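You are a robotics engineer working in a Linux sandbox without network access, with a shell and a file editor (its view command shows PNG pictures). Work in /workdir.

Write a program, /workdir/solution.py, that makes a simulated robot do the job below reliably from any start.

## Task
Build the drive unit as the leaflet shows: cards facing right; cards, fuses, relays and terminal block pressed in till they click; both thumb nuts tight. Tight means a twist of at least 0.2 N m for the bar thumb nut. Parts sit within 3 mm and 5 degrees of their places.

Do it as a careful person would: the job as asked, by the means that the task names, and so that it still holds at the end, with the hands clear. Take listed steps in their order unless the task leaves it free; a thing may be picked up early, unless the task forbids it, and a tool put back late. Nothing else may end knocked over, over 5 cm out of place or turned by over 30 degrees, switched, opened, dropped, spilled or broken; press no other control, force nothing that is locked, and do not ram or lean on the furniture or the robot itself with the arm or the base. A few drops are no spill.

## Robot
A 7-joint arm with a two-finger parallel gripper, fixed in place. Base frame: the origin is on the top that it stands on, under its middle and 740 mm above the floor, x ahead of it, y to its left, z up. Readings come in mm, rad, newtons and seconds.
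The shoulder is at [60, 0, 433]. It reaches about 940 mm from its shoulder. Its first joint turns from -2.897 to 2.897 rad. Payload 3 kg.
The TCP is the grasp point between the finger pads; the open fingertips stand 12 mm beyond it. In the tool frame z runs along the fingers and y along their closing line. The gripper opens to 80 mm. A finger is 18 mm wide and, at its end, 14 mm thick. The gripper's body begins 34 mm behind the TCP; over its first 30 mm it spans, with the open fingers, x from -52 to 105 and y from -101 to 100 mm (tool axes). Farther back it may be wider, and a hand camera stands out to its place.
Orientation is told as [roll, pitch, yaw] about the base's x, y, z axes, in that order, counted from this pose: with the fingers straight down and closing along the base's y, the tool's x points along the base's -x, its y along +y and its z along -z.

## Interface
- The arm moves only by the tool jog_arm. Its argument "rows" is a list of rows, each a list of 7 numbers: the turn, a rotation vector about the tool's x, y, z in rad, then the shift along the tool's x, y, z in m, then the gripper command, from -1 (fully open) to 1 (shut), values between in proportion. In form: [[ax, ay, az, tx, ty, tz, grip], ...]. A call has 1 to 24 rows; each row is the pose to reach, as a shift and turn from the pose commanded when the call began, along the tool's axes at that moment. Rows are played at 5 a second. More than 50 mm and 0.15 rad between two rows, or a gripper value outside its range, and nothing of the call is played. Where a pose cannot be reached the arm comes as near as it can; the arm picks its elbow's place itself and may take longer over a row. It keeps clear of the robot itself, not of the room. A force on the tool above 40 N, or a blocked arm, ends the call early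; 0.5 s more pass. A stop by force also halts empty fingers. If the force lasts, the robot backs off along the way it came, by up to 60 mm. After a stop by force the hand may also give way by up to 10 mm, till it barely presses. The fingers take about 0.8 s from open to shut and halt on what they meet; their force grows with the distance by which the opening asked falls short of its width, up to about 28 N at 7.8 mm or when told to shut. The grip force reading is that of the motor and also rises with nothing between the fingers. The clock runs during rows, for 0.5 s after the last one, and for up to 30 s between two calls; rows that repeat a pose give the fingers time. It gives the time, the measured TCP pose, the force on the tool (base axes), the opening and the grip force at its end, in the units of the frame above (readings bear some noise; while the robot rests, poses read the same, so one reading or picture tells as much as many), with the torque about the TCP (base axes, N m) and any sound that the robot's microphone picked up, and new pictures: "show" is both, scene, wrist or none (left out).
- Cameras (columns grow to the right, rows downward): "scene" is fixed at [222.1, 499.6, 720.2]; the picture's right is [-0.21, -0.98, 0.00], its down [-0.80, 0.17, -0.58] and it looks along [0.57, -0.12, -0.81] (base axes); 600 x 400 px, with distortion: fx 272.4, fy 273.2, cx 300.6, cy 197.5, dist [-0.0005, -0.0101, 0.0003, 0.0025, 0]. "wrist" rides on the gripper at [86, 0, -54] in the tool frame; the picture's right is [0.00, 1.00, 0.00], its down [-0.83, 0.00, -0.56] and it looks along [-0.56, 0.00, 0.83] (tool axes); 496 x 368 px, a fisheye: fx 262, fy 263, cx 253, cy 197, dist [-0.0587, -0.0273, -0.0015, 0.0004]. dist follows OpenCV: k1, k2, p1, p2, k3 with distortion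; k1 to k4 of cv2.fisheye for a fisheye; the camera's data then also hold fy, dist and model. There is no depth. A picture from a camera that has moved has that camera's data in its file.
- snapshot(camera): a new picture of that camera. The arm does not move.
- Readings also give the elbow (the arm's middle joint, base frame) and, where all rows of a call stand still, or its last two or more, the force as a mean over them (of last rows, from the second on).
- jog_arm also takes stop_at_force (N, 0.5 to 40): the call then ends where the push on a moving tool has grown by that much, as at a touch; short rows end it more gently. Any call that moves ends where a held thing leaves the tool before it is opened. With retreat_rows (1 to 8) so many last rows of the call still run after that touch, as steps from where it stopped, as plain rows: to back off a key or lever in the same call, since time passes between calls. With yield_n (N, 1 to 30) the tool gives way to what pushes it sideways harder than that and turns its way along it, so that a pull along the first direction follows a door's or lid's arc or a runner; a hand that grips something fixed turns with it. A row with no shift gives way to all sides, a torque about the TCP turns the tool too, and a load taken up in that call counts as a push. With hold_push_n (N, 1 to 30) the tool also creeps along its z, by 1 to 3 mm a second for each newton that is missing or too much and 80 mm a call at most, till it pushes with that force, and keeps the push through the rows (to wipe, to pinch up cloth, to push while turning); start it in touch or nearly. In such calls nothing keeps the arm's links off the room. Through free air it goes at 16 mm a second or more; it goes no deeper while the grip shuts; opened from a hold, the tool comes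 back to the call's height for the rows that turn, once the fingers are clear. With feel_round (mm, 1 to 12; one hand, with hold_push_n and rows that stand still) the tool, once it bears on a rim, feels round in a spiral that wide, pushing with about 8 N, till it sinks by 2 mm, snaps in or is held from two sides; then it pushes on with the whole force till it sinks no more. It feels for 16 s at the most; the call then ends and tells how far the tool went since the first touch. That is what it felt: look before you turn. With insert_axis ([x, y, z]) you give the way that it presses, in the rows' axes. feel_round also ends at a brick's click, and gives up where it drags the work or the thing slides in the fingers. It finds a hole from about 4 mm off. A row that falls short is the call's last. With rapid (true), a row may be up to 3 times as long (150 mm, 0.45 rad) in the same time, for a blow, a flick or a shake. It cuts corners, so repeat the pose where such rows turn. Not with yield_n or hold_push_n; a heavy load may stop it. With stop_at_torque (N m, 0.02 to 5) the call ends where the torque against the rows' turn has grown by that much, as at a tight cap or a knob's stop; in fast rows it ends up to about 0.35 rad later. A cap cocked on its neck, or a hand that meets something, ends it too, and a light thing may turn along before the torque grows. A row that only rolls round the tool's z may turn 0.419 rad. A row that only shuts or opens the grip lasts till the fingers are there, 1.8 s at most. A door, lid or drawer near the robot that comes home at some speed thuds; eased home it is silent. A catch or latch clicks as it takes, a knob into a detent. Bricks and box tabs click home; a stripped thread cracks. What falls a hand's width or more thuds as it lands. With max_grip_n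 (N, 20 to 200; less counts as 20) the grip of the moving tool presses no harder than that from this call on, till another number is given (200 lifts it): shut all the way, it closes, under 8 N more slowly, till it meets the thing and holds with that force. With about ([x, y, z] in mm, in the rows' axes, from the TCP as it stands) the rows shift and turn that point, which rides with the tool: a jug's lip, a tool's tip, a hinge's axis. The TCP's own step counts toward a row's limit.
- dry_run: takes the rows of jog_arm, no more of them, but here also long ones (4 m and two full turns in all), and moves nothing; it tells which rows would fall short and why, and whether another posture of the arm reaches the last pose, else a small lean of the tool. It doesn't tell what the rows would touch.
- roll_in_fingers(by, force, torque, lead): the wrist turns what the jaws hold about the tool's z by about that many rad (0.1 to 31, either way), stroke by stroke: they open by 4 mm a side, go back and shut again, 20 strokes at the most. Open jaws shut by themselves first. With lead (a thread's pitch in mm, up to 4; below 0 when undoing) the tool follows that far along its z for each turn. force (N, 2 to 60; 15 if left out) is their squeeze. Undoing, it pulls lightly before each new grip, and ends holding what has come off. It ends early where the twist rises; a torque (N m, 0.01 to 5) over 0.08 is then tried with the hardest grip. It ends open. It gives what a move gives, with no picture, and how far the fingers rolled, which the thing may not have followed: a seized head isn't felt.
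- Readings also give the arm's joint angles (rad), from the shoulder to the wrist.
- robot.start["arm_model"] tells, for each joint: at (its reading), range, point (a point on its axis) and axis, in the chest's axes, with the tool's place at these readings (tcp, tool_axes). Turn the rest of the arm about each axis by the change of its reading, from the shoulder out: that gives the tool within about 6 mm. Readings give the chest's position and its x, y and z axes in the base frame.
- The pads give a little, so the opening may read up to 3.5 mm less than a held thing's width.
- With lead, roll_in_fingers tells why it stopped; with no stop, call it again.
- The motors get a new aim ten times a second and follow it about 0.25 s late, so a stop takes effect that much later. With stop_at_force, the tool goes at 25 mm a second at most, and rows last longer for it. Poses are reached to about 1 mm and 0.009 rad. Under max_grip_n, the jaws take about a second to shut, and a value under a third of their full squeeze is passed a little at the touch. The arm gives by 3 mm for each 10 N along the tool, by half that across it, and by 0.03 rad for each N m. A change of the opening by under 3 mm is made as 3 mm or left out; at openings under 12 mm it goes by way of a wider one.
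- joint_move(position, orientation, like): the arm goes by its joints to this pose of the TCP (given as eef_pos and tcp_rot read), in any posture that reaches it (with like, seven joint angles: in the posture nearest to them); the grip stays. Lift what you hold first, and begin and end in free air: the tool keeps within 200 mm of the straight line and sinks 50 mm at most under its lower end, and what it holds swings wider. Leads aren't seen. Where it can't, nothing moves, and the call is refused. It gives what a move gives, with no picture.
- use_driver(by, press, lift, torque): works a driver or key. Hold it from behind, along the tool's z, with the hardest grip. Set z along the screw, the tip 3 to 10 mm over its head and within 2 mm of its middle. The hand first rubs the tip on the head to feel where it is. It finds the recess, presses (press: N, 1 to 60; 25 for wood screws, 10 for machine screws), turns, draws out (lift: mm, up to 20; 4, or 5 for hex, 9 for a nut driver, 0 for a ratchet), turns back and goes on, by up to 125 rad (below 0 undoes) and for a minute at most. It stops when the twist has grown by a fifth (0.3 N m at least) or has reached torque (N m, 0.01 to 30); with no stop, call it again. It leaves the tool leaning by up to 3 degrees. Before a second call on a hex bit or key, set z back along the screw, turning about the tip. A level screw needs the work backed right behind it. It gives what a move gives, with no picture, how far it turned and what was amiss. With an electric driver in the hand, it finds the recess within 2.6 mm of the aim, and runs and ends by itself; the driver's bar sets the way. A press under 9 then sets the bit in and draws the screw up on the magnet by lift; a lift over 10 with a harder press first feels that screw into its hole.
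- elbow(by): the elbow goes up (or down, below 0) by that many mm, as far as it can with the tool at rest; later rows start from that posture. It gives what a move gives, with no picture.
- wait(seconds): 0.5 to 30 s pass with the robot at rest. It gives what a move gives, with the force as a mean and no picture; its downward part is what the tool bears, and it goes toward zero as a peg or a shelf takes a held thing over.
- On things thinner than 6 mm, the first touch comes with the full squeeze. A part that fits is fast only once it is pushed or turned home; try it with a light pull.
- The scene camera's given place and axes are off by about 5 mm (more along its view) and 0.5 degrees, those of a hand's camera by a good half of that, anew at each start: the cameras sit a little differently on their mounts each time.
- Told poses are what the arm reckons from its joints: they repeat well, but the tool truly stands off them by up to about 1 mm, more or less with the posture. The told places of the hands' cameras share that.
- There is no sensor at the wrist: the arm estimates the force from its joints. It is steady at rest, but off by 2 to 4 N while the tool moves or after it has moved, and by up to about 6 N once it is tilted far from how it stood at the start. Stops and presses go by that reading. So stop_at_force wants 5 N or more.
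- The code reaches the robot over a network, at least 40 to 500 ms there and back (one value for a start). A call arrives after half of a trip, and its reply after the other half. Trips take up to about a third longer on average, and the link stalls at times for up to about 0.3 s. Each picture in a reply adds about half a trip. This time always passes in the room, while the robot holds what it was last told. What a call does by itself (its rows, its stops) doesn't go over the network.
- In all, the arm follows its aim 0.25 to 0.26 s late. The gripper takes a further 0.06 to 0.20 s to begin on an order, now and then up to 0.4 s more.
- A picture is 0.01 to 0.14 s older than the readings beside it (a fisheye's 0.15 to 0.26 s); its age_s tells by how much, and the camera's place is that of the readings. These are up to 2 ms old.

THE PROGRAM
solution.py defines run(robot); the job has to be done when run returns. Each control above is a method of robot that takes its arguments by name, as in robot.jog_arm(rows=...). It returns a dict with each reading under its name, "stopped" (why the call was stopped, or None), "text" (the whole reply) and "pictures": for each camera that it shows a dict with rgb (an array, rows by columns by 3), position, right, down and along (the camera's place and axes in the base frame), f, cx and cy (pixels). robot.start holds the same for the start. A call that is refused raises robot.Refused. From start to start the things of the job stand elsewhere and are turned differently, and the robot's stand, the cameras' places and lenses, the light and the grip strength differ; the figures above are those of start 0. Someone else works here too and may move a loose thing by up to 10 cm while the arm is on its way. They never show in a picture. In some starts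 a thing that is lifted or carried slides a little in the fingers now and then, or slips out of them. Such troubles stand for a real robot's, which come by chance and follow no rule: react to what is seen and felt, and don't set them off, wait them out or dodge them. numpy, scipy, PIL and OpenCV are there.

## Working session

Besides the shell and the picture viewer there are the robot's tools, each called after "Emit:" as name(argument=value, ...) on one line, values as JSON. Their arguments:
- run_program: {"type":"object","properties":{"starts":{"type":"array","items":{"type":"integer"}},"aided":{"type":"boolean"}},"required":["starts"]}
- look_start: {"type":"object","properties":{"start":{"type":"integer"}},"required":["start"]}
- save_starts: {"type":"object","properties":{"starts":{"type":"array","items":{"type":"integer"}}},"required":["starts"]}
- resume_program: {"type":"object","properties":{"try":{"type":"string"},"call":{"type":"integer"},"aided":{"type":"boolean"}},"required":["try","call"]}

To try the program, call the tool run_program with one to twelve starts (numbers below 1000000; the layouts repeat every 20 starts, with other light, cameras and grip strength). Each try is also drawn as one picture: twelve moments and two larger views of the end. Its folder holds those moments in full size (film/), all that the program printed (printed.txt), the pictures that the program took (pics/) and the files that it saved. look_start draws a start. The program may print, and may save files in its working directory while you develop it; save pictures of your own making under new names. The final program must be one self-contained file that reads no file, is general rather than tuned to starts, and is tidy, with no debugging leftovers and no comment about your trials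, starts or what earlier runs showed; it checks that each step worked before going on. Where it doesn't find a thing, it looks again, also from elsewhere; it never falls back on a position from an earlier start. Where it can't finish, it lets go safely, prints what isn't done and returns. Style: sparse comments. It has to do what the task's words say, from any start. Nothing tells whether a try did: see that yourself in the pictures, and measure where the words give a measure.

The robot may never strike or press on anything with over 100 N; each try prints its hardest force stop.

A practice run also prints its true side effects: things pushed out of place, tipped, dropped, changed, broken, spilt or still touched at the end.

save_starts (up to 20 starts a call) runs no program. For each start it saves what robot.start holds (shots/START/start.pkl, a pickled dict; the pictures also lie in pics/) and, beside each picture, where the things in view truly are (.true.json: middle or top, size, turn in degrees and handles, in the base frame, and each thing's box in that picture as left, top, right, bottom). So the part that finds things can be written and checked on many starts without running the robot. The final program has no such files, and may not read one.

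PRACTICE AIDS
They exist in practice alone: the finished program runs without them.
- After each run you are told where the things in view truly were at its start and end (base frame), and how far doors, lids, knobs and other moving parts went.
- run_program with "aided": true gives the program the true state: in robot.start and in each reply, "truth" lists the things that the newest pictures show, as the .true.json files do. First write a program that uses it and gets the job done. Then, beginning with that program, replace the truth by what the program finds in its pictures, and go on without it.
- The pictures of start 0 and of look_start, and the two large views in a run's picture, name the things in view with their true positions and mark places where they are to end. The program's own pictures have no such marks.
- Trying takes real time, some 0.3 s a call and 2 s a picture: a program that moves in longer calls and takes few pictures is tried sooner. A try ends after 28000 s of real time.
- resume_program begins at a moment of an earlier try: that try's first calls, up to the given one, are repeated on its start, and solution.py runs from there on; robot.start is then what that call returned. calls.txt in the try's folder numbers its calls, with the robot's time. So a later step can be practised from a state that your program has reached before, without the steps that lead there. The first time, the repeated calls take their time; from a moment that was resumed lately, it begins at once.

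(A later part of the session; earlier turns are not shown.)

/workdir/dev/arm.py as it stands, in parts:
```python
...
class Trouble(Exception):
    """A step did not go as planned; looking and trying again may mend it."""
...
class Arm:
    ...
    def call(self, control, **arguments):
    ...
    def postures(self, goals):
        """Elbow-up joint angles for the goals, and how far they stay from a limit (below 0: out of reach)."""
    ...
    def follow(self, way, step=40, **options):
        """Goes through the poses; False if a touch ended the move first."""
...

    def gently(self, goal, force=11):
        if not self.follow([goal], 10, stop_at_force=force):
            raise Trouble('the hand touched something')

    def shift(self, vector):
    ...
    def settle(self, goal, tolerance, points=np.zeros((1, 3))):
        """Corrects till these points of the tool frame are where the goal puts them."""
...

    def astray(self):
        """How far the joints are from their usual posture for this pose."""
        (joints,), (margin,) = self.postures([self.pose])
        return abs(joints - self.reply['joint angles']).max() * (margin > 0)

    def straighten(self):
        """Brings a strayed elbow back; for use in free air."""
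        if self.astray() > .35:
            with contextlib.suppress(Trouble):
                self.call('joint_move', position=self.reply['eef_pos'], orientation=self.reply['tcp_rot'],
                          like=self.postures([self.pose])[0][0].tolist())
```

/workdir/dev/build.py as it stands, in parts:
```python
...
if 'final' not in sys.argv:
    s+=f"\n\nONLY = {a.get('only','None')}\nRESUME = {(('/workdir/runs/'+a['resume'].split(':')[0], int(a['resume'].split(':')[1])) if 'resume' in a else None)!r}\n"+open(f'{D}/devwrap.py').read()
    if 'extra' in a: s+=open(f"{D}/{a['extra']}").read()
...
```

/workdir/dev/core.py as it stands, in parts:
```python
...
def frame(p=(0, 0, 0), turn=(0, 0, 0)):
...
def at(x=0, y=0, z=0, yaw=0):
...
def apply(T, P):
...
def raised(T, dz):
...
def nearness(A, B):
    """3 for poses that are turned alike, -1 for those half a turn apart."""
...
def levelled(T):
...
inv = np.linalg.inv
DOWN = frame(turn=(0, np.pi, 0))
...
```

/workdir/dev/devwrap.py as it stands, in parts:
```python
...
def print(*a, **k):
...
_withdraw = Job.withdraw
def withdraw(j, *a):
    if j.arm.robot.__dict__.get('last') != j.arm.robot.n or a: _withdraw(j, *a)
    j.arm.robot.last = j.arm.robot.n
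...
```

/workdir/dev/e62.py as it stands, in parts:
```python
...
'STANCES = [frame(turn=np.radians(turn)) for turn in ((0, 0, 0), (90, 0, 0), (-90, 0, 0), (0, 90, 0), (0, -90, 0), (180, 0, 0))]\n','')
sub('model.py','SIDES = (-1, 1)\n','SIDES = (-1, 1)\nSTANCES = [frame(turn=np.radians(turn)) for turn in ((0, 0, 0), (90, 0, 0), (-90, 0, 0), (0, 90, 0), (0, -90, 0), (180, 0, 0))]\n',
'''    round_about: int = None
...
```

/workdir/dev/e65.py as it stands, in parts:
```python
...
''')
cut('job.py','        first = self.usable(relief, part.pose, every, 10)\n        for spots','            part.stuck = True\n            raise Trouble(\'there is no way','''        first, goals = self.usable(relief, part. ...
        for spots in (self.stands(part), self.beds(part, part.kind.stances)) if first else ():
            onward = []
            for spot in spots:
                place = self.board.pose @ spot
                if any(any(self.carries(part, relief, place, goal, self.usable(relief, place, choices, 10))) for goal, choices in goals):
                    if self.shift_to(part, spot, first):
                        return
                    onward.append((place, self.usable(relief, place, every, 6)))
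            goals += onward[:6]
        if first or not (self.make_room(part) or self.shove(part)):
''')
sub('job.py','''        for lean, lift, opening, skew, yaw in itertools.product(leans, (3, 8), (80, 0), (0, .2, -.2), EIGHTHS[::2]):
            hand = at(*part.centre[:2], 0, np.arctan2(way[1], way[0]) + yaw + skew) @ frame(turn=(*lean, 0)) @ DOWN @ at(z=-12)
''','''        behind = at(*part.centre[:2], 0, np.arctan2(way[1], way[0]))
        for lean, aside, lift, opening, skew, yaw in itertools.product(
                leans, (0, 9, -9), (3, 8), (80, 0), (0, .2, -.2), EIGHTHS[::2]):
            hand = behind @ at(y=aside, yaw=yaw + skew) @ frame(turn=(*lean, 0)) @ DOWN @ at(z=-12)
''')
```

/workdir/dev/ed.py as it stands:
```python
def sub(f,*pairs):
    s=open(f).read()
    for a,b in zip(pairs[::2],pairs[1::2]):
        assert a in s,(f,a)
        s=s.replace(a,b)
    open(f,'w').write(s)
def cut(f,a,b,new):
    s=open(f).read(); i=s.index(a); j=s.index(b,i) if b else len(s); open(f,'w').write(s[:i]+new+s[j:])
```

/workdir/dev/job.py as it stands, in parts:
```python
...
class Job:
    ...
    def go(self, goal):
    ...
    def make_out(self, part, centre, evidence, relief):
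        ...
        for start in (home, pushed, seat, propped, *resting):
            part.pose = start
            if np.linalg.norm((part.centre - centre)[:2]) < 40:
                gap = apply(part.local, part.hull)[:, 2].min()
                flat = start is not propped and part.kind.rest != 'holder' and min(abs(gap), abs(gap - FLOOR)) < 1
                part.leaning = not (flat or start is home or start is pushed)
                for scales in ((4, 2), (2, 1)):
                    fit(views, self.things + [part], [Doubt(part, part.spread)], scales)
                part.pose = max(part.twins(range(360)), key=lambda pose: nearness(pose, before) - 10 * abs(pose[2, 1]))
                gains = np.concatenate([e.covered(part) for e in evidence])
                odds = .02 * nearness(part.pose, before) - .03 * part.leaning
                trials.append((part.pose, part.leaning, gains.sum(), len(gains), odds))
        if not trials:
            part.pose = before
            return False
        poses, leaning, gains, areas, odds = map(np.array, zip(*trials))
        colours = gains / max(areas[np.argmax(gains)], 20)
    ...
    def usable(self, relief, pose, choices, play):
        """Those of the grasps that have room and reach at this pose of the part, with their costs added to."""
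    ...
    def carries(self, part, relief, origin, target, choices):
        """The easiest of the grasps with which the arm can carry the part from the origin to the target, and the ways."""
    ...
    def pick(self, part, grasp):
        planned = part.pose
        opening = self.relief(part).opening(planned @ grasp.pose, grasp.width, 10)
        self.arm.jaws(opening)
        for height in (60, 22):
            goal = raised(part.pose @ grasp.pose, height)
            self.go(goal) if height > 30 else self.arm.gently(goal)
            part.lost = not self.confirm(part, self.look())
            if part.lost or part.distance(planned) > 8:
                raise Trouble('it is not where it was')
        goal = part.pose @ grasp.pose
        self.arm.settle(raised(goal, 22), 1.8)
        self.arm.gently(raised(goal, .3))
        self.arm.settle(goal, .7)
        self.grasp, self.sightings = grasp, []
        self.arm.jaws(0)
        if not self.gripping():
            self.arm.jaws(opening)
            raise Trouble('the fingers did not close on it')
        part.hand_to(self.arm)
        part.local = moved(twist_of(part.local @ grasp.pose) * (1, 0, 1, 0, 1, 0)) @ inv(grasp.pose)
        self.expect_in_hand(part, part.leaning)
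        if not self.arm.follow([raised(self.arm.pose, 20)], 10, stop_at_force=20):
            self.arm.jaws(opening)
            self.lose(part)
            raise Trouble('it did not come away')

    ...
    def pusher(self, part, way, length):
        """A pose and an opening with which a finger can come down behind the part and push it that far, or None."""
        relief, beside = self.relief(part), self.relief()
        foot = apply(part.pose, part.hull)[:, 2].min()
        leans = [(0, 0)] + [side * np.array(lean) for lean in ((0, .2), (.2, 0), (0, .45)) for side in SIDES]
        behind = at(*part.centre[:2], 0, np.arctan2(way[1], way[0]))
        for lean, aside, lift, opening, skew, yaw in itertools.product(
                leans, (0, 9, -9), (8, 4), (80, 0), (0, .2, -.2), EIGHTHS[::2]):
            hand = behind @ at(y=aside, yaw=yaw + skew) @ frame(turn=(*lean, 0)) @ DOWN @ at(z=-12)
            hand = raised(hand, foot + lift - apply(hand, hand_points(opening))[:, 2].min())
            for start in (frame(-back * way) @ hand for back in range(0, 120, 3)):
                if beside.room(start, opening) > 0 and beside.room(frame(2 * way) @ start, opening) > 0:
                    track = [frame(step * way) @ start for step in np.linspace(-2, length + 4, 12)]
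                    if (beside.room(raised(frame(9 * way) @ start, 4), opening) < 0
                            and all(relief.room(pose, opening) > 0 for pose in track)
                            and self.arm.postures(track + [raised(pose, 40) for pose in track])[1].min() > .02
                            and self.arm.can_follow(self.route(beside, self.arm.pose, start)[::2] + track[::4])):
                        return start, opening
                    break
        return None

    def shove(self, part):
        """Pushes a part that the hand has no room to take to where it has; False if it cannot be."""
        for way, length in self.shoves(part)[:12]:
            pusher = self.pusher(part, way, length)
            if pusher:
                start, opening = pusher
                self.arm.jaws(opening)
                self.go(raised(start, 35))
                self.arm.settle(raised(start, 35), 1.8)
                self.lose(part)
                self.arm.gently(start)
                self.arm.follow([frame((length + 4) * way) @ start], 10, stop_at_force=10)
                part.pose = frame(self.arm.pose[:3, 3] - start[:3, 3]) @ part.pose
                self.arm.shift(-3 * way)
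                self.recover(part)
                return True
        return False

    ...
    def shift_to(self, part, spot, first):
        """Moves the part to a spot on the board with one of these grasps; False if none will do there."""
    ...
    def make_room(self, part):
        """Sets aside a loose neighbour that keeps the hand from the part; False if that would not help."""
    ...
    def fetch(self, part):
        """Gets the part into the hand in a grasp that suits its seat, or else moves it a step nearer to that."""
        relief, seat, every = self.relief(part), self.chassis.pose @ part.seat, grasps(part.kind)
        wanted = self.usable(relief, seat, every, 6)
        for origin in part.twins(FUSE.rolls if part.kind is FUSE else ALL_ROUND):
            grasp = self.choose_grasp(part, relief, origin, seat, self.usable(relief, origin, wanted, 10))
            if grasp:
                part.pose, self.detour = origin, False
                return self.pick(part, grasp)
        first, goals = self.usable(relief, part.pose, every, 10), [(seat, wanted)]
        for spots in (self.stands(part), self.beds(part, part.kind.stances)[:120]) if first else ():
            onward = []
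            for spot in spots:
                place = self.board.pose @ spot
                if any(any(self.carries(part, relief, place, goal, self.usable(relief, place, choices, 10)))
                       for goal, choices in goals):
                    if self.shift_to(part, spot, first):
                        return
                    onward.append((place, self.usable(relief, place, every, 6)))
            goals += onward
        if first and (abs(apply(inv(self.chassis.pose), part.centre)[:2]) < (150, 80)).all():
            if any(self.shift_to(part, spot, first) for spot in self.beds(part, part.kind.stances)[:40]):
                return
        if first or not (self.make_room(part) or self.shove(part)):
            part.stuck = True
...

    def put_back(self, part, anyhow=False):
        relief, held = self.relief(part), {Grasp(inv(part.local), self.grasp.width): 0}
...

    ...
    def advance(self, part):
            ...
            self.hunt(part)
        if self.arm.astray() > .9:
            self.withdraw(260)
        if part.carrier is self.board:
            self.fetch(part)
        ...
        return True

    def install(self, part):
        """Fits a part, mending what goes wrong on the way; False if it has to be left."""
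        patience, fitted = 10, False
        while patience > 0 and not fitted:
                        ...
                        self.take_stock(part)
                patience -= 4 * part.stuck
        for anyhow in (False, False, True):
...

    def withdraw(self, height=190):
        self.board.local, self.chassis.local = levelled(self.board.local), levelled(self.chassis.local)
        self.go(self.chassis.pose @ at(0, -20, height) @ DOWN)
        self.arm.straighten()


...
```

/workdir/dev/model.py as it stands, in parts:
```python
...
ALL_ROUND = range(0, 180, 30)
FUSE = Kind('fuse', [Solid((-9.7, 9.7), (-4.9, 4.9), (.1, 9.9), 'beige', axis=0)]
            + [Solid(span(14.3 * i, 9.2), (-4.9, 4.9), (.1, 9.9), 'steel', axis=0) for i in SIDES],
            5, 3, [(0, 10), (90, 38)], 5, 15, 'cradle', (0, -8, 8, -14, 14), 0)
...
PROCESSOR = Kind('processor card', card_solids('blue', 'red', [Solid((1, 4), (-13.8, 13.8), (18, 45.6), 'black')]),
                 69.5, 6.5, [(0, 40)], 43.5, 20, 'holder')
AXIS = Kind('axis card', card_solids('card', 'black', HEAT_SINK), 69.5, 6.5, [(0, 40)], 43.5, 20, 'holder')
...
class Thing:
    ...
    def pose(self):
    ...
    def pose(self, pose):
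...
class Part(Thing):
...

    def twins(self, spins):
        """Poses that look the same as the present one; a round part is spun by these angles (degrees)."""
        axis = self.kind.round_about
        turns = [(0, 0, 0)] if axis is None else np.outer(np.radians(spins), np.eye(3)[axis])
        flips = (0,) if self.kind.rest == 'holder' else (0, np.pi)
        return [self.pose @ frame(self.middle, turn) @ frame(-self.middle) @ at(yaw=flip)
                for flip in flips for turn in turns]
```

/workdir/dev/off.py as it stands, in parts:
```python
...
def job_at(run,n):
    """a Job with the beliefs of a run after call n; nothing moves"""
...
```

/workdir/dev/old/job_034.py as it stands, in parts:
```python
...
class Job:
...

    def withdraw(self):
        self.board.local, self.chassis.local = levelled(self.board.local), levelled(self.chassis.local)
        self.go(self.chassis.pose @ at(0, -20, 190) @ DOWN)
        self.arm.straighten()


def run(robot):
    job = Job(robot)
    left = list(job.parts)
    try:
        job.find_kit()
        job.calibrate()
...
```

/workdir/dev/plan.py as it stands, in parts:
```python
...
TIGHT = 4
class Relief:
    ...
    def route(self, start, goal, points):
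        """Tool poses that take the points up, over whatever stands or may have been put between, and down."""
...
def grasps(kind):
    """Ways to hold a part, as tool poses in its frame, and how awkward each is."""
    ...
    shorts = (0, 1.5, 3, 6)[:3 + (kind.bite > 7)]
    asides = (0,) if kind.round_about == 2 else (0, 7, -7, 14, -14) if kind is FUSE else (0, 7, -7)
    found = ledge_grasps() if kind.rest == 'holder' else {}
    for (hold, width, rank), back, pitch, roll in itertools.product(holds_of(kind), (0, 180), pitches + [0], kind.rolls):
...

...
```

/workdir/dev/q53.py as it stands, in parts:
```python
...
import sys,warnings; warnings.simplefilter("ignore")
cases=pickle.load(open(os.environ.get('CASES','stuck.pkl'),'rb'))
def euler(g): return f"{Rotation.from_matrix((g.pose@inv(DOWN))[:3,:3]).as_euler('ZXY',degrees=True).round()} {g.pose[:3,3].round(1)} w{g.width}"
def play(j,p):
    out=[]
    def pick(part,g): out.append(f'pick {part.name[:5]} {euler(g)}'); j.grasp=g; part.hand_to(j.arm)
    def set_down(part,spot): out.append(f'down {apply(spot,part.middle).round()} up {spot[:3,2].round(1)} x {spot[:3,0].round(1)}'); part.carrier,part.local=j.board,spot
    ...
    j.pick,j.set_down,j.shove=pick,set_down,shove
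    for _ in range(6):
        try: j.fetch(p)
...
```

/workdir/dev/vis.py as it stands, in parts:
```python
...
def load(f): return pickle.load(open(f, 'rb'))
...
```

View /workdir/pics/q47.png

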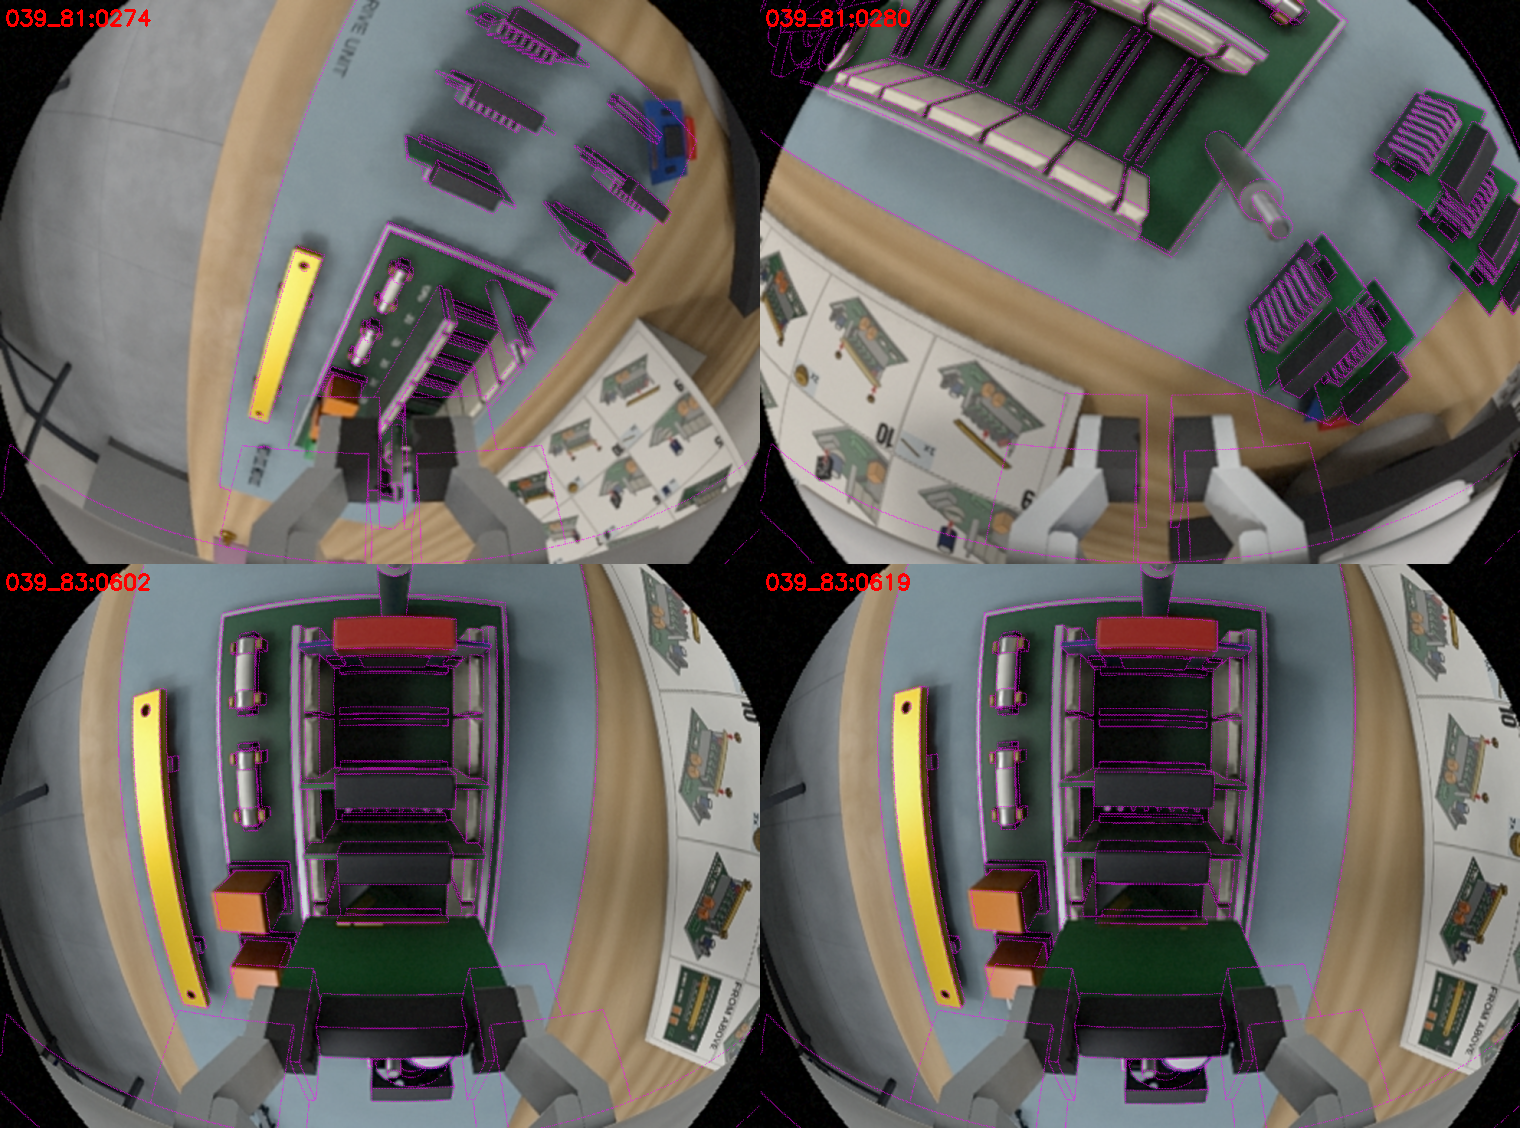

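```bash
cd /workdir/dev; export OMP_NUM_THREADS=1 OPENBLAS_NUM_THREADS=1; for f in core model eyes arm plan job; do cp $f.py old/${f}_039.py; done; python3 - <<'E'
from ed import *
cut('arm.py','    def astray(self):',None,'''    def astray(self):
        """How far the joints are from their usual posture for this pose."""
        return abs(self.postures([self.pose])[0] - self.reply['joint angles']).max()

    def unwind(self, goal):
        """Swings to the goal in the usual posture; for use in free air."""
        (joints,), (margin,) = self.postures([goal])
        if margin > 0:
            with contextlib.suppress(Trouble):
                self.call('joint_move', position=goal[:3, 3].tolist(), like=joints.tolist(),
                          orientation=Rotation.from_matrix((goal @ inv(DOWN))[:3, :3]).as_euler('xyz').tolist())

    def straighten(self):
        if self.astray() > .35:
            self.unwind(self.pose)
''')
sub('arm.py','''    def gently(self, goal, force=11):
        if not self.follow([goal], 10, stop_at_force=force):
            raise Trouble('the hand touched something')
''','''    def gently(self, goal, force=11, slack=0):
        """Goes slowly to the goal; False after a touch within the slack of it, while an earlier touch is trouble."""
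        arrived = self.follow([goal], 10, stop_at_force=force)
        if not arrived and np.linalg.norm((goal - self.pose)[:3, 3]) > slack:
            raise Trouble('the hand touched something')
        return arrived
''')
sub('model.py','''    def twins(self, spins):
        """Poses that look the same as the present one; a round part is spun by these angles (degrees)."""
''','''    def twins(self, pose, spins=None):
        """Poses that look the same as this one; a round part is spun by these angles (degrees)."""
        spins = spins or (FUSE.rolls if self.kind is FUSE else ALL_ROUND)
''','''        return [self.pose @ frame(self.middle, turn) @ frame(-self.middle) @ at(yaw=flip)
                for flip in flips for turn in turns]''','''        return [pose @ frame(self.middle, turn) @ frame(-self.middle) @ at(yaw=flip) for flip in flips for turn in turns]''')
sub('job.py','''        self.arm.gently(raised(goal, .3))
        self.arm.settle(goal, .7)
''','''        if self.arm.gently(raised(goal, .3), slack=3):
            self.arm.settle(goal, .7)
''','self.arm.gently(start)','self.arm.gently(start, slack=4)',
'''part.pose = max(part.twins(range(360)), key=lambda pose: nearness(pose, before) - 10 * abs(pose[2, 1]))''',
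'''part.pose = max(part.twins(part.pose, range(360)),
                                key=lambda pose: nearness(pose, before) - 10 * abs(pose[2, 1]))''',
'part.twins(FUSE.rolls if part.kind is FUSE else ALL_ROUND)','part.twins(part.pose)',
'''        if self.arm.astray() > .9:
            self.withdraw(260)
''','''        if self.arm.astray() > .9:
            self.withdraw()
''','''    def withdraw(self, height=190):
        self.board.local, self.chassis.local = levelled(self.board.local), levelled(self.chassis.local)
        self.go(self.chassis.pose @ at(0, -20, height) @ DOWN)
''','''    def withdraw(self):
        """Goes to rest over the chassis, first rising well clear and unwinding if the joints have strayed far."""
        self.board.local, self.chassis.local = levelled(self.board.local), levelled(self.chassis.local)
        rest = self.chassis.pose @ at(0, -20, 190) @ DOWN
        if self.arm.astray() > .9:
            with contextlib.suppress(Trouble):
                self.arm.shift((0, 0, max(260 - self.arm.pose[2, 3], 0)))
            if self.arm.pose[2, 3] > 170:
                self.arm.unwind(raised(rest, 70))
        self.go(rest)
''','patience, fitted = 10, False','patience, fitted = 15, False','patience -= 4 * part.stuck','patience -= 7 * part.stuck',
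'(0, 9, -9), (8, 4), (80, 0)','(0, 9, -9, 20, -20), (8, 4, 30), (80, 0)')
cut('job.py',"        first, goals = self.usable(relief, part.pose, every, 10), [(seat, wanted)]","    def put_back(",'''        first = self.usable(relief, part.pose, every, 10)
        if not (self.hop(part, first, [(seat, wanted)]) if first else self.make_room(part) or self.shove(part)):
            part.stuck = True
            raise Trouble('there is no way to take it')

    def hop(self, part, first, goals):
        """Stands or lays the part where a new grasp leads on to a goal, or at least gets it off the chassis."""
        relief, stands = self.relief(part), []

        def leads_on(place):
            return any(any(self.carries(part, relief, twin, goal, self.usable(relief, twin, choices, 10)))
                       for goal, choices in goals for twin in part.twins(place))

        for spot in self.stands(part):
            place = self.board.pose @ spot
            if leads_on(place):
                if self.shift_to(part, spot, first):
                    return True
                stands.append((place, self.usable(relief, place, grasps(part.kind), 6)))
        goals = goals + stands
        beds = [spot for spot in self.beds(part, part.kind.stances) if self.usable(relief, self.board.pose @ spot, first, 6)]
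        if any(leads_on(self.board.pose @ spot) and self.shift_to(part, spot, first) for spot in beds):
            return True
        on_chassis = (abs(apply(inv(self.chassis.pose), part.centre)[:2]) < (150, 80)).all()
        return on_chassis and any(self.shift_to(part, spot, first) for spot in beds)

''')
sub('devwrap.py','''def withdraw(j, *a):
    if j.arm.robot.__dict__.get('last') != j.arm.robot.n or a: _withdraw(j, *a)''','''def withdraw(j):
    if j.arm.robot.__dict__.get('last') != j.arm.robot.n: _withdraw(j)''')
import pickle
c=pickle.load(open('stuck.pkl','rb'))
c+=[('039_start80',7,537),('039_start80',12,628),('039_start82',7,520),('039_start88',10,474)]
pickle.dump(c,open('stuck.pkl','wb'))
E
grep -n twins *.py | grep -v "^job\|^model" | cut -c1-60
cat > q71.py <<'E'
from off import *
from q53 import euler
j=job_at('039_start82',521); p=j.parts[7]; relief=j.relief(p); every=grasps(p.kind)
for kind in (PROCESSOR,AXIS):
  p.kind=kind; p.hull=np.vstack([s.hull for s in kind.solids]); p.solids=kind.solids; every=grasps(kind)
  for st in kind.stances:
    spot=j.beds(p,[st])[0]; place=j.board.pose@spot
    room=[g for g in every if g.width==40 and (place@g.pose)[2,2]<-.5 and all(relief.room(place@g.pose,g.width+gap)>0 for gap in (TIGHT,-2))]
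    print(kind.name,apply(spot,p.middle).round(),spot[:3,0].round(1),len(room),[euler(g) for g in sorted(room,key=every.get)[:40:6]])
E
(python3 q53.py 3 8 2 11 > /tmp/a.txt 2>&1 &); python3 q71.py 2>&1 | grep -v Warn | cut -c1-400; sleep 100; cat /tmp/a.txt
```

```text
e62.py:43:        for origin in part.twins(FUSE.rolls if par
processor card [-150. -130.   14.] [ 0.  0. -1.] 9 ['[-180.   -0.   90.] [-8.5  0.  69.5] w40', '[  -0.    0. -120.] [-10.9   0.   71.3] w40']
processor card [-150. -130.   14.] [0. 0. 1.] 10 ['[-0.  0. 90.] [ 8.5  0.  69.5] w40', '[ -0.   0. 105.] [10.   0.  74.1] w40']
axis card [-150. -130.   20.] [ 0.  0. -1.] 39 ['[-180.   -0.   90.] [-5.5  0.  69.5] w40', '[ -0.   0. -46.] [-9.9  0.  69.3] w40', '[ -0.   0. -90.] [-8.5  0.  69.5] w40', '[ -0.   0. -78.] [-3.9  0.  77.5] w40', '[ -0.   0. -78.] [-6.9  0.  78.1] w40', '[180.  -0. 134.] [-8.8  0.  70.7] w40', '[  -0.    0. -120.] [-10.9   0.   71.3] w40']
axis card [-150. -130.   14.] [0. 0. 1.] 10 ['[-0.  0. 90.] [ 8.5  0.  69.5] w40', '[ -0.   0. 105.] [10.   0.  74.1] w40']
2 | start80 | axis  | [-137.  -25.   39.] | shove [ -0. -80.   0.] | pick axis  [-0.  0.  0.] [-0.  0. 75.] w40 | OK | 10s
3 | start81 | capac | [196.  36.  24.] | pick capac [-180.    0.   65.] [-9.1 -0.  41.2] w30 | down [160. 100.  23.] up [ 0.7 -0.7  0. ] x [ 0. -0. -1.] | pick capac [30.  0. 55.] [ 7.1  4.1 42.7] w30 | OK | 27s
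8 | start85 | relay | [226. -45.  19.] | pick relay [-180.   -0.   90.] [-4.  0. 19.] w28 | down [180. -50.  19.] up [-0.7 -0.7  0. ] x [-0. -0. -1.] | pick relay [ -0.   0. -36.] [-11.5   0.   30. ] w28 | down [170. -40.  26.] up [0. 0. 1.] x [0. 1. 0.] | pick relay [-90.   0.   0.] [ 0.  0. 30.] w22 | OK | 23s
11 | start88 | axis  | [-134.   46.   34.] | STUCK | 31s
```

```bash
cd /workdir/dev; export OMP_NUM_THREADS=1 OPENBLAS_NUM_THREADS=1; python3 - <<'E'
from ed import *
sub('plan.py',"""    asides = (0,) if kind.round_about == 2 else (0, 7, -7, 14, -14) if kind is FUSE else (0, 7, -7)
""","""    offsets = () if kind.round_about == 2 else (7, 14) if kind is FUSE else (7, 10) if kind.rest == 'holder' else (7,)
    asides = [0] + [side * offset for offset in offsets for side in (1, -1)]
""")
E
(python3 q53.py 16 17 19 0 5 > /tmp/a.txt 2>&1 &); python3 q71.py 2>&1 | grep -v Warn | cut -c1-300; python3 q53.py 18 13 15 10 9 2>&1 | cut -c1-700; cat /tmp/a.txt | cut -c1-700
```

```text
processor card [-150. -130.   14.] [ 0.  0. -1.] 10 ['[-180.   -0.   90.] [-8.5  0.  69.5] w40', '[  -0.    0. -120.] [-10.9   0.   71.3] w40']
processor card [-150. -130.   14.] [0. 0. 1.] 18 ['[-0.  0. 90.] [ 8.5  0.  69.5] w40', '[180.   0. -41.] [12.1 -0.  68.2] w40', '[180.   0. -90.] [ 8.5 -0.  76.5] w40']
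axis card [-150. -130.   20.] [ 0.  0. -1.] 44 ['[-180.   -0.   90.] [-5.5  0.  69.5] w40', '[ -0.   0. -46.] [-9.9  0.  69.3] w40', '[ -0.   0. -90.] [-8.5  0.  69.5] w40', '[-180.   -0.   90.] [-8.5  0.  76.5] w40', '[  -0.    0. -105.] [-7.1  0.  74.8] w40', '[  -0.    0. -105.] [-8.6  0.  74.4] 
axis card [-150. -130.   14.] [0. 0. 1.] 18 ['[-0.  0. 90.] [ 8.5  0.  69.5] w40', '[180.   0. -41.] [12.1 -0.  68.2] w40', '[180.   0. -90.] [ 8.5 -0.  76.5] w40']
9 | start85 | axis  | [-249.   46.   25.] | STUCK | 164s
10 | start87 | axis  | [-232.   58.   31.] | pick axis  [ -0.   0. -10.] [-10.8   0.   73.2] w40 | OK | 1s
13 | start90 | axis  | [-137.  -42.   38.] | shove [-31. -74.  -0.] | pick axis  [-0.  0.  0.] [-0.  0. 75.] w40 | OK | 5s
15 | start92 | axis  | [-162.   52.   18.] | STUCK | 1s
18 | start82 | proce | [-225.   14.   18.] | STUCK | 16s
0 | start80 | proce | [-262.   20.   29.] | STUCK | 4s
5 | start82 | proce | [-236.   42.   84.] | STUCK | 4s
16 | start80 | proce | [-262.   20.   25.] | STUCK | 15s
17 | start80 | axis  | [-137.  -25.   39.] | shove [ -0. -80.   0.] | pick axis  [-0.  0.  0.] [-0.  0. 75.] w40 | OK | 11s
19 | start88 | axis  | [-142.   48.   40.] | shove [-35.   0.  -0.] | pick axis  [180.   0.  36.] [-3.2  0.  73.9] w40 | down [-266.   58.   44.] up [0. 0. 1.] x [-1.  0.  0.] | pick axis  [180.   0.  22.] [-2.1  0.  74.6] w40 | OK | 123s
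```

```bash
cd /workdir/dev; export OMP_NUM_THREADS=1 OPENBLAS_NUM_THREADS=1; cat > q72.py <<'E'
from off import *
from q53 import euler
import sys,warnings; warnings.simplefilter("ignore")
cases=pickle.load(open('stuck.pkl','rb'))
for i in sys.argv[1:]:
    run,k,n=cases[int(i)]; j=job_at(run,n+1); p=j.parts[k]; p.lost=False
    relief, seat, every = j.relief(p), j.chassis.pose @ p.seat, grasps(p.kind)
    first=j.usable(relief,p.pose,every,10); wanted=j.usable(relief,seat,every,6)
    tilted={g:c for g,c in every.items() if g.width==40 and g.pose[2,2]<-.5}
    print(i,'first',len(first),[euler(g) for g in sorted(first,key=first.get)[:2]],'stands',[(tuple(s[:2,3].astype(int).tolist()),len(j.usable(relief,j.board.pose@s,tilted,6))) for s in j.stands(p)])
    m=0
    for spot in j.beds(p,p.kind.stances):
        place=j.board.pose@spot
        if j.usable(relief,place,first,6):
            room=[g for g in tilted if (place@g.pose)[2,2]<-.5 and all(relief.room(place@g.pose,g.width+gap)>0 for gap in (TIGHT,-2))]
            u=j.usable(relief,place,tilted,10); m+=1
            if m<14: print('  ',apply(spot,p.middle).round(),'up',spot[:2,2].round(1),'x',spot[2,0].round(),'room',len(room),'usable',[euler(g) for g in u][:3],'wanted',sum(g in wanted for g in u))
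E
python3 q72.py 18 15 | cut -c1-330
```

```text
18 first 6 ['[100. -90.   0.] [-15.1 -11.2  64.8] w14', '[-80.  90.   0.] [-15.1 -11.2  64.8] w14'] stands [((-315, 58), 68), ((-315, -57), 58), ((-211, 58), 124), ((-263, -57), 94), ((-211, -57), 208), ((-315, 58), 68), ((-315, -57), 58), ((-211, 58), 124), ((-263, -57), 94), ((-211, -57), 208)]
   [-150. -130.   14.] up [-1.  0.] x -1.0 room 9 usable [] wanted 0
   [-160. -130.   14.] up [0.7 0.7] x -1.0 room 0 usable [] wanted 0
   [-170. -120.   14.] up [-0.7 -0.7] x -1.0 room 15 usable ['[ -0.   0. -30.] [-11.4   0.   69.3] w40', '[ -0.   0. -30.] [-12.2   0.   70.6] w40', '[ -0.   0. -30.] [-10.3   0.   73.4] w40'] wanted 0
   [-170. -120.   14.] up [ 0.7 -0.7] x -1.0 room 4 usable ['[ -0.   0. -41.] [-11.2   0.   67.1] w40', '[ -0.   0. -41.] [-13.1   0.   69.4] w40', '[ -0.   0. -46.] [-12.    0.   67.2] w40'] wanted 0
   [-180. -130.   14.] up [1. 0.] x -1.0 room 0 usable [] wanted 0
   [-180. -130.   14.] up [0. 1.] x -1.0 room 0 usable [] wanted 0
   [-180. -130.   14.] up [-1.  0.] x -1.0 room 9 usable [] wanted 0
   [-190. -120.   14.] up [0.7 0.7] x -1.0 room 0 usable [] wanted 0
   [-200. -130.   14.] up [-0.7  0.7] x -1.0 room 0 usable [] wanted 0
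   [-210. -130.   14.] up [1. 0.] x -1.0 room 2 usable ['[ -0.   0. -46.] [-12.    0.   67.2] w40', '[ -0.   0. -46.] [-13.1   0.   68.2] w40'] wanted 0
   [-210. -130.   14.] up [-1.  0.] x -1.0 room 9 usable [] wanted 0
   [-220. -130.   14.] up [0.7 0.7] x -1.0 room 0 usable [] wanted 0
   [-230. -130.   14.] up [-0.7  0.7] x -1.0 room 0 usable [] wanted 0
15 first 0 [] stands [((-315, 58), 55), ((-263, 58), 116), ((-315, 58), 55), ((-263, 58), 116)]
```

```bash
cd /workdir/dev; export OMP_NUM_THREADS=1 OPENBLAS_NUM_THREADS=1; cat > q73.py <<'E'
from off import *
from q53 import euler
import sys,warnings; warnings.simplefilter("ignore")
cases=pickle.load(open('stuck.pkl','rb'))
for i in sys.argv[1:]:
    run,k,n=cases[int(i)]; j=job_at(run,n+1); p=j.parts[k]; p.lost=False
    relief, seat, every = j.relief(p), j.chassis.pose @ p.seat, grasps(p.kind)
    first=j.usable(relief,p.pose,every,10); wanted=j.usable(relief,seat,every,6)
    tilted={g:c for g,c in every.items() if g.width==40 and g.pose[2,2]<-.5}
    stands=[(s,j.usable(relief,j.board.pose@s,every,6),any(j.carries(p,relief,j.board.pose@s,seat,j.usable(relief,j.board.pose@s,wanted,10)))) for s in j.stands(p)]
    print([(tuple(s[:2,3].astype(int).tolist()),round(s[0,0]),on) for s,_,on in stands])
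    m=0
    for spot in j.beds(p,p.kind.stances):
        place=j.board.pose@spot; to=j.usable(relief,place,first,6)
        u=to and j.usable(relief,place,tilted,10)
        if u:
            m+=1
            if m<9: print('  ',apply(spot,p.middle).round(),'up',spot[:2,2].round(1),len(u),'there',any(j.carries(p,relief,p.pose,place,to)),'shared',[sum(g in c for g in u) for s,c,_ in stands],'carry',[int(any(j.carries(p,relief,place,j.board.pose@s,j.usable(relief,place,c,10)))) for s,c,_ in stands])
    print(m)
E
python3 q73.py 18 16 | cut -c1-330
```

```text
[((-315, 58), 1, True), ((-315, -57), 1, True), ((-211, 58), 1, True), ((-263, -57), 1, True), ((-211, -57), 1, True), ((-315, 58), -1, False), ((-315, -57), -1, False), ((-211, 58), -1, True), ((-263, -57), -1, True), ((-211, -57), -1, True)]
   [-170. -120.   14.] up [-0.7 -0.7] 15 there False shared [0, 0, 0, 0, 0, 11, 0, 3, 0, 9] carry [0, 0, 0, 0, 0, 1, 0, 1, 0, 1]
   [-170. -120.   14.] up [ 0.7 -0.7] 4 there False shared [0, 0, 0, 0, 0, 4, 0, 0, 0, 0] carry [0, 0, 0, 0, 0, 1, 0, 0, 0, 0]
   [-210. -130.   14.] up [1. 0.] 2 there False shared [0, 0, 0, 0, 0, 2, 0, 0, 0, 0] carry [0, 0, 0, 0, 0, 1, 0, 0, 0, 0]
   [-240. -130.   14.] up [1. 0.] 9 there False shared [0, 0, 0, 0, 0, 9, 0, 0, 0, 3] carry [0, 0, 0, 0, 0, 1, 0, 0, 0, 1]
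   [-240. -130.   14.] up [0. 1.] 6 there False shared [0, 0, 0, 0, 0, 6, 0, 0, 0, 1] carry [0, 0, 0, 0, 0, 0, 0, 0, 0, 0]
   [-250. -130.   14.] up [0.7 0.7] 2 there False shared [0, 0, 0, 0, 0, 2, 0, 0, 0, 0] carry [0, 0, 0, 0, 0, 1, 0, 0, 0, 0]
   [-270. -130.   14.] up [1. 0.] 9 there False shared [0, 0, 0, 0, 0, 9, 0, 0, 0, 3] carry [0, 0, 0, 0, 0, 1, 0, 0, 0, 1]
   [-300. -130.   14.] up [1. 0.] 9 there False shared [0, 0, 0, 0, 0, 9, 0, 0, 0, 3] carry [0, 0, 0, 0, 0, 1, 0, 0, 0, 1]
9
[((-315, 58), 1, True), ((-315, -57), 1, True), ((-211, 58), 1, True), ((-263, -57), 1, True), ((-211, -57), 1, True), ((-315, 58), -1, False), ((-315, -57), -1, False), ((-211, 58), -1, True), ((-263, -57), -1, True), ((-211, -57), -1, True)]
   [-170. -120.   14.] up [-0.7 -0.7] 15 there False shared [0, 0, 0, 0, 0, 15, 0, 3, 0, 0] carry [0, 0, 0, 0, 0, 1, 0, 1, 0, 0]
   [-170. -120.   14.] up [ 0.7 -0.7] 4 there True shared [0, 0, 0, 0, 0, 4, 0, 0, 0, 0] carry [0, 0, 0, 0, 0, 1, 0, 0, 0, 0]
   [-270. -130.   14.] up [1. 0.] 3 there True shared [0, 0, 0, 0, 0, 3, 0, 0, 0, 0] carry [0, 0, 0, 0, 0, 1, 0, 0, 0, 0]
   [-270. -130.   14.] up [-1.  0.] 3 there False shared [0, 0, 0, 0, 0, 3, 0, 0, 0, 0] carry [0, 0, 0, 0, 0, 0, 0, 0, 0, 0]
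   [-300. -130.   14.] up [1. 0.] 9 there True shared [0, 0, 0, 0, 0, 9, 0, 0, 0, 0] carry [0, 0, 0, 0, 0, 1, 0, 0, 0, 0]
   [190.  40.  14.] up [-0. -1.] 6 there False shared [0, 0, 0, 0, 0, 6, 0, 0, 0, 0] carry [0, 0, 0, 0, 0, 1, 0, 0, 0, 0]
   [190. -20.  14.] up [-0. -1.] 5 there False shared [0, 0, 0, 0, 0, 5, 0, 0, 0, 0] carry [0, 0, 0, 0, 0, 1, 0, 0, 0, 0]
   [190. -50.  14.] up [-0. -1.] 3 there True shared [0, 0, 0, 0, 0, 3, 0, 0, 0, 0] carry [0, 0, 0, 0, 0, 1, 0, 0, 0, 0]
8
```

```bash
cd /workdir/dev; export OMP_NUM_THREADS=1 OPENBLAS_NUM_THREADS=1; python3 - <<'E'
from ed import *
cut('job.py','    def hop(self, part, first, goals):',"    def put_back(",'''    def hop(self, part, first, goals):
        """Stands or lays the part where a new grasp leads on to a goal, or else just somewhere else in the open."""
        relief, stands = self.relief(part), self.stands(part)

        def leads_on(spot):
            return any(any(self.carries(part, relief, twin, goal, self.usable(relief, twin, choices, 10)))
                       for goal, choices in goals for twin in part.twins(self.board.pose @ spot))

        def within_reach(spots):
            return [spot for spot in spots if self.usable(relief, self.board.pose @ spot, first, 6)]

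        def elsewhere(spot):
            return np.linalg.norm(apply(self.board.pose @ spot, part.middle) - part.centre) > 45

        near, beds = within_reach(stands), within_reach(self.beds(part, part.kind.stances))
        if any(leads_on(spot) and self.shift_to(part, spot, first) for spot in near):
            return True
        if any(elsewhere(spot) and self.shift_to(part, spot, first) for spot in near):
            return True
        places = [self.board.pose @ spot for spot in stands]
        goals = goals + [(place, self.usable(relief, place, grasps(part.kind), 6)) for place in places]
        return (any(leads_on(spot) and self.shift_to(part, spot, first) for spot in beds)
                or any(elsewhere(spot) and self.shift_to(part, spot, first) for spot in beds))

''')
sub('q53.py','for _ in range(6):','for _ in range(8):',"out.append(f'pick {part.name[:5]} {euler(g)}')","out.append(f'pick {euler(g).split(chr(93))[0]}] w{g.width}')")
E
(python3 q53.py 16 0 5 3 8 > /tmp/a.txt 2>&1 &); python3 q53.py 18 7 11 2>&1 | cut -c1-800; sleep 20; cat /tmp/a.txt | cut -c1-800
```

```text
7 | start83 | axis  | [-225.   58.   48.] | STUCK | 5s
11 | start88 | axis  | [-134.   46.   34.] | STUCK | 34s
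18 | start82 | proce | [-225.   14.   18.] | STUCK | 16s
0 | start80 | proce | [-262.   20.   29.] | pick [ 60. -90.   0.] w14 | down [-150. -130.   14.] up [-1.  0.  0.] x [-0.  0. -1.] | pick [-80.  90.   0.] w14 | down [-240. -130.   14.] up [0.7 0.7 0. ] x [ 0.  0. -1.] | pick [ 80. -90.   0.] w14 | down [-150. -130.   14.] up [1. 0. 0.] x [ 0.  0. -1.] | pick [ 80. -90.   0.] w14 | down [-240. -130.   14.] up [0.7 0.7 0. ] x [ 0.  0. -1.] | pick [ 80. -90.   0.] w14 | down [-150. -130.   14.] up [1. 0. 0.] x [ 0.  0. -1.] | pick [ 80. -90.   0.] w14 | down [-240. -130.   14.] up [0.7 0.7 0. ] x [ 0.  0. -1.] | pick [ 80. -90.   0.] w14 | down [-150. -130.   14.] up [1. 0. 0.] x [ 0.  0. -1.] | pick [ 80. -90.   0.] w14 | down [-240. -130.   14.] up [0.7 0.7 0. ] x [ 0.  0. -1.] | LOOP | 35s
3 | start81 | capac | [196.  36.  24.] | pick [-180.    0.   65.] w30 | down [160. 100.  23.] up [ 0.7 -0.7  0. ] x [ 0. -0. -1.] | pick [30.  0. 55.] w30 | OK | 26s
5 | start82 | proce | [-236.   42.   84.] | pick [180.   0.  46.] w40 | down [-315.   58.   44.] up [0. 0. 1.] x [-1.  0.  0.] | STUCK | 8s
```

```bash
cd /workdir/dev; export OMP_NUM_THREADS=1 OPENBLAS_NUM_THREADS=1; cat /tmp/a.txt | tail -2 | cut -c1-700; cat > q74.py <<'E'
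from off import *
from q53 import euler
import sys,warnings; warnings.simplefilter("ignore")
cases=pickle.load(open('stuck.pkl','rb'))
for i in sys.argv[1:]:
    run,k,n=cases[int(i)]; j=job_at(run,n+1); p=j.parts[k]; p.lost=False
    relief, seat, every = j.relief(p), j.chassis.pose @ p.seat, grasps(p.kind)
    first=j.usable(relief,p.pose,every,10); m=0
    for spot in j.beds(p,p.kind.stances):
        place=j.board.pose@spot; to=j.usable(relief,place,first,6)
        if to and m<4:
            m+=1; g=min(to,key=to.get); way=j.route(relief,p.pose@g.pose,place@g.pose,p,g); q,mg=j.arm.postures(way)
            print(apply(spot,p.middle).round(),euler(g),'z',[round(w[2,3]) for w in way[:8]],'r',[round(np.hypot(w[0,3]-60,w[1,3])) for w in way[:8]],mg[:10].round(2),mg.min().round(2),q[0].round(2))
E
python3 q74.py 18 16 | cut -c1-330
```

```text
5 | start82 | proce | [-236.   42.   84.] | pick [180.   0.  46.] w40 | down [-315.   58.   44.] up [0. 0. 1.] x [-1.  0.  0.] | STUCK | 8s
8 | start85 | relay | [226. -45.  19.] | pick [-180.   -0.   90.] w28 | down [180. -50.  19.] up [-0.7 -0.7  0. ] x [-0. -0. -1.] | pick [ -0.   0. -36.] w28 | down [170. -40.  26.] up [0. 0. 1.] x [0. 1. 0.] | pick [-90.   0.   0.] w22 | OK | 26s
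[-150. -130.   14.] [100. -90.   0.] [-15.1 -11.2  64.8] w14 z [106, 106, 106, 106, 106, 106, 106, 106] r [275, 278, 280, 283, 286, 288, 291, 294] [-1.   -1.   -1.   -1.   -1.   -1.   -1.   -1.    0.19  0.13] -1.0 [-0.28  0.36  0.59  2.81  1.3   0.25 -3.1 ]
[-160. -130.   14.] [100. -90.   0.] [-15.1 -11.2  64.8] w14 z [106, 105, 96, 96, 96, 95, 95, 94] r [275, 283, 290, 298, 305, 313, 321, 328] [-1.   -1.   -1.   -1.   -1.   -1.    0.09  0.27  0.32  0.32] -1.0 [-0.28  0.36  0.59  2.81  1.3   0.25 -3.1 ]
[-170. -120.   14.] [100. -90.   0.] [-15.1 -11.2  64.8] w14 z [106, 105, 93, 93, 93, 93, 93, 92] r [275, 278, 281, 284, 287, 290, 294, 297] [-1.   -1.    0.19  0.13  0.1   0.09  0.09  0.1   0.1   0.11] -1.0 [-0.28  0.36  0.59  2.81  1.3   0.25 -3.1 ]
[-170. -120.   14.] [100. -90.   0.] [-15.1 -11.2  64.8] w14 z [106, 93, 92, 92, 92, 91, 91, 91] r [275, 290, 305, 321, 337, 354, 371, 389] [-1.   -1.   -1.   -1.   -1.    0.29  0.32  0.37  0.46] -1.0 [-0.28  0.36  0.59  2.81  1.3   0.25 -3.1 ]
[-150. -130.   14.] [ 80. -90.   0.] [-15.1 -18.8  64.8] w14 z [93, 94, 95, 95, 95, 94, 93, 92] r [262, 280, 299, 318, 337, 355, 374, 393] [0.02 0.06 0.1  0.15 0.19 0.23 0.28 0.34 0.39 0.44] 0.02 [-0.65  0.49  0.51  3.02 -0.04 -0.27 -1.8 ]
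[-150. -130.   14.] [-100.   90.    0.] [-15.1  11.2  64.8] w14 z [105, 107, 108, 109, 110, 110, 110, 110] r [265, 270, 276, 282, 288, 293, 299, 305] [-1.    0.    0.02  0.03  0.04  0.05  0.07  0.08  0.1   0.11] -1.0 [-0.66  0.47  0.66  3.04  0.13 -0.27  1.32]
[-150. -130.   14.] [-90.  90.   0.] [-13.7   0.   64.8] w14 z [100, 102, 104, 105, 106, 107, 108, 108] r [263, 267, 270, 274, 277, 281, 284, 288] [-1. -1. -1. -1. -1. -1. -1. -1. -1. -1.] -1.0 [-1.04  0.7   1.06  2.83  1.3  -0.19  0.01]
[-160. -130.   14.] [-90.  90.   0.] [-13.7  -6.   64.8] w14 z [97, 99, 100, 100, 101, 101, 100, 99] r [263, 272, 282, 291, 301, 311, 320, 330] [-1.   -1.   -1.   -1.   -1.   -1.   -1.   -1.    0.21  0.24] -1.0 [-1.05  0.72  1.05  2.84  1.3  -0.19  0.02]
```

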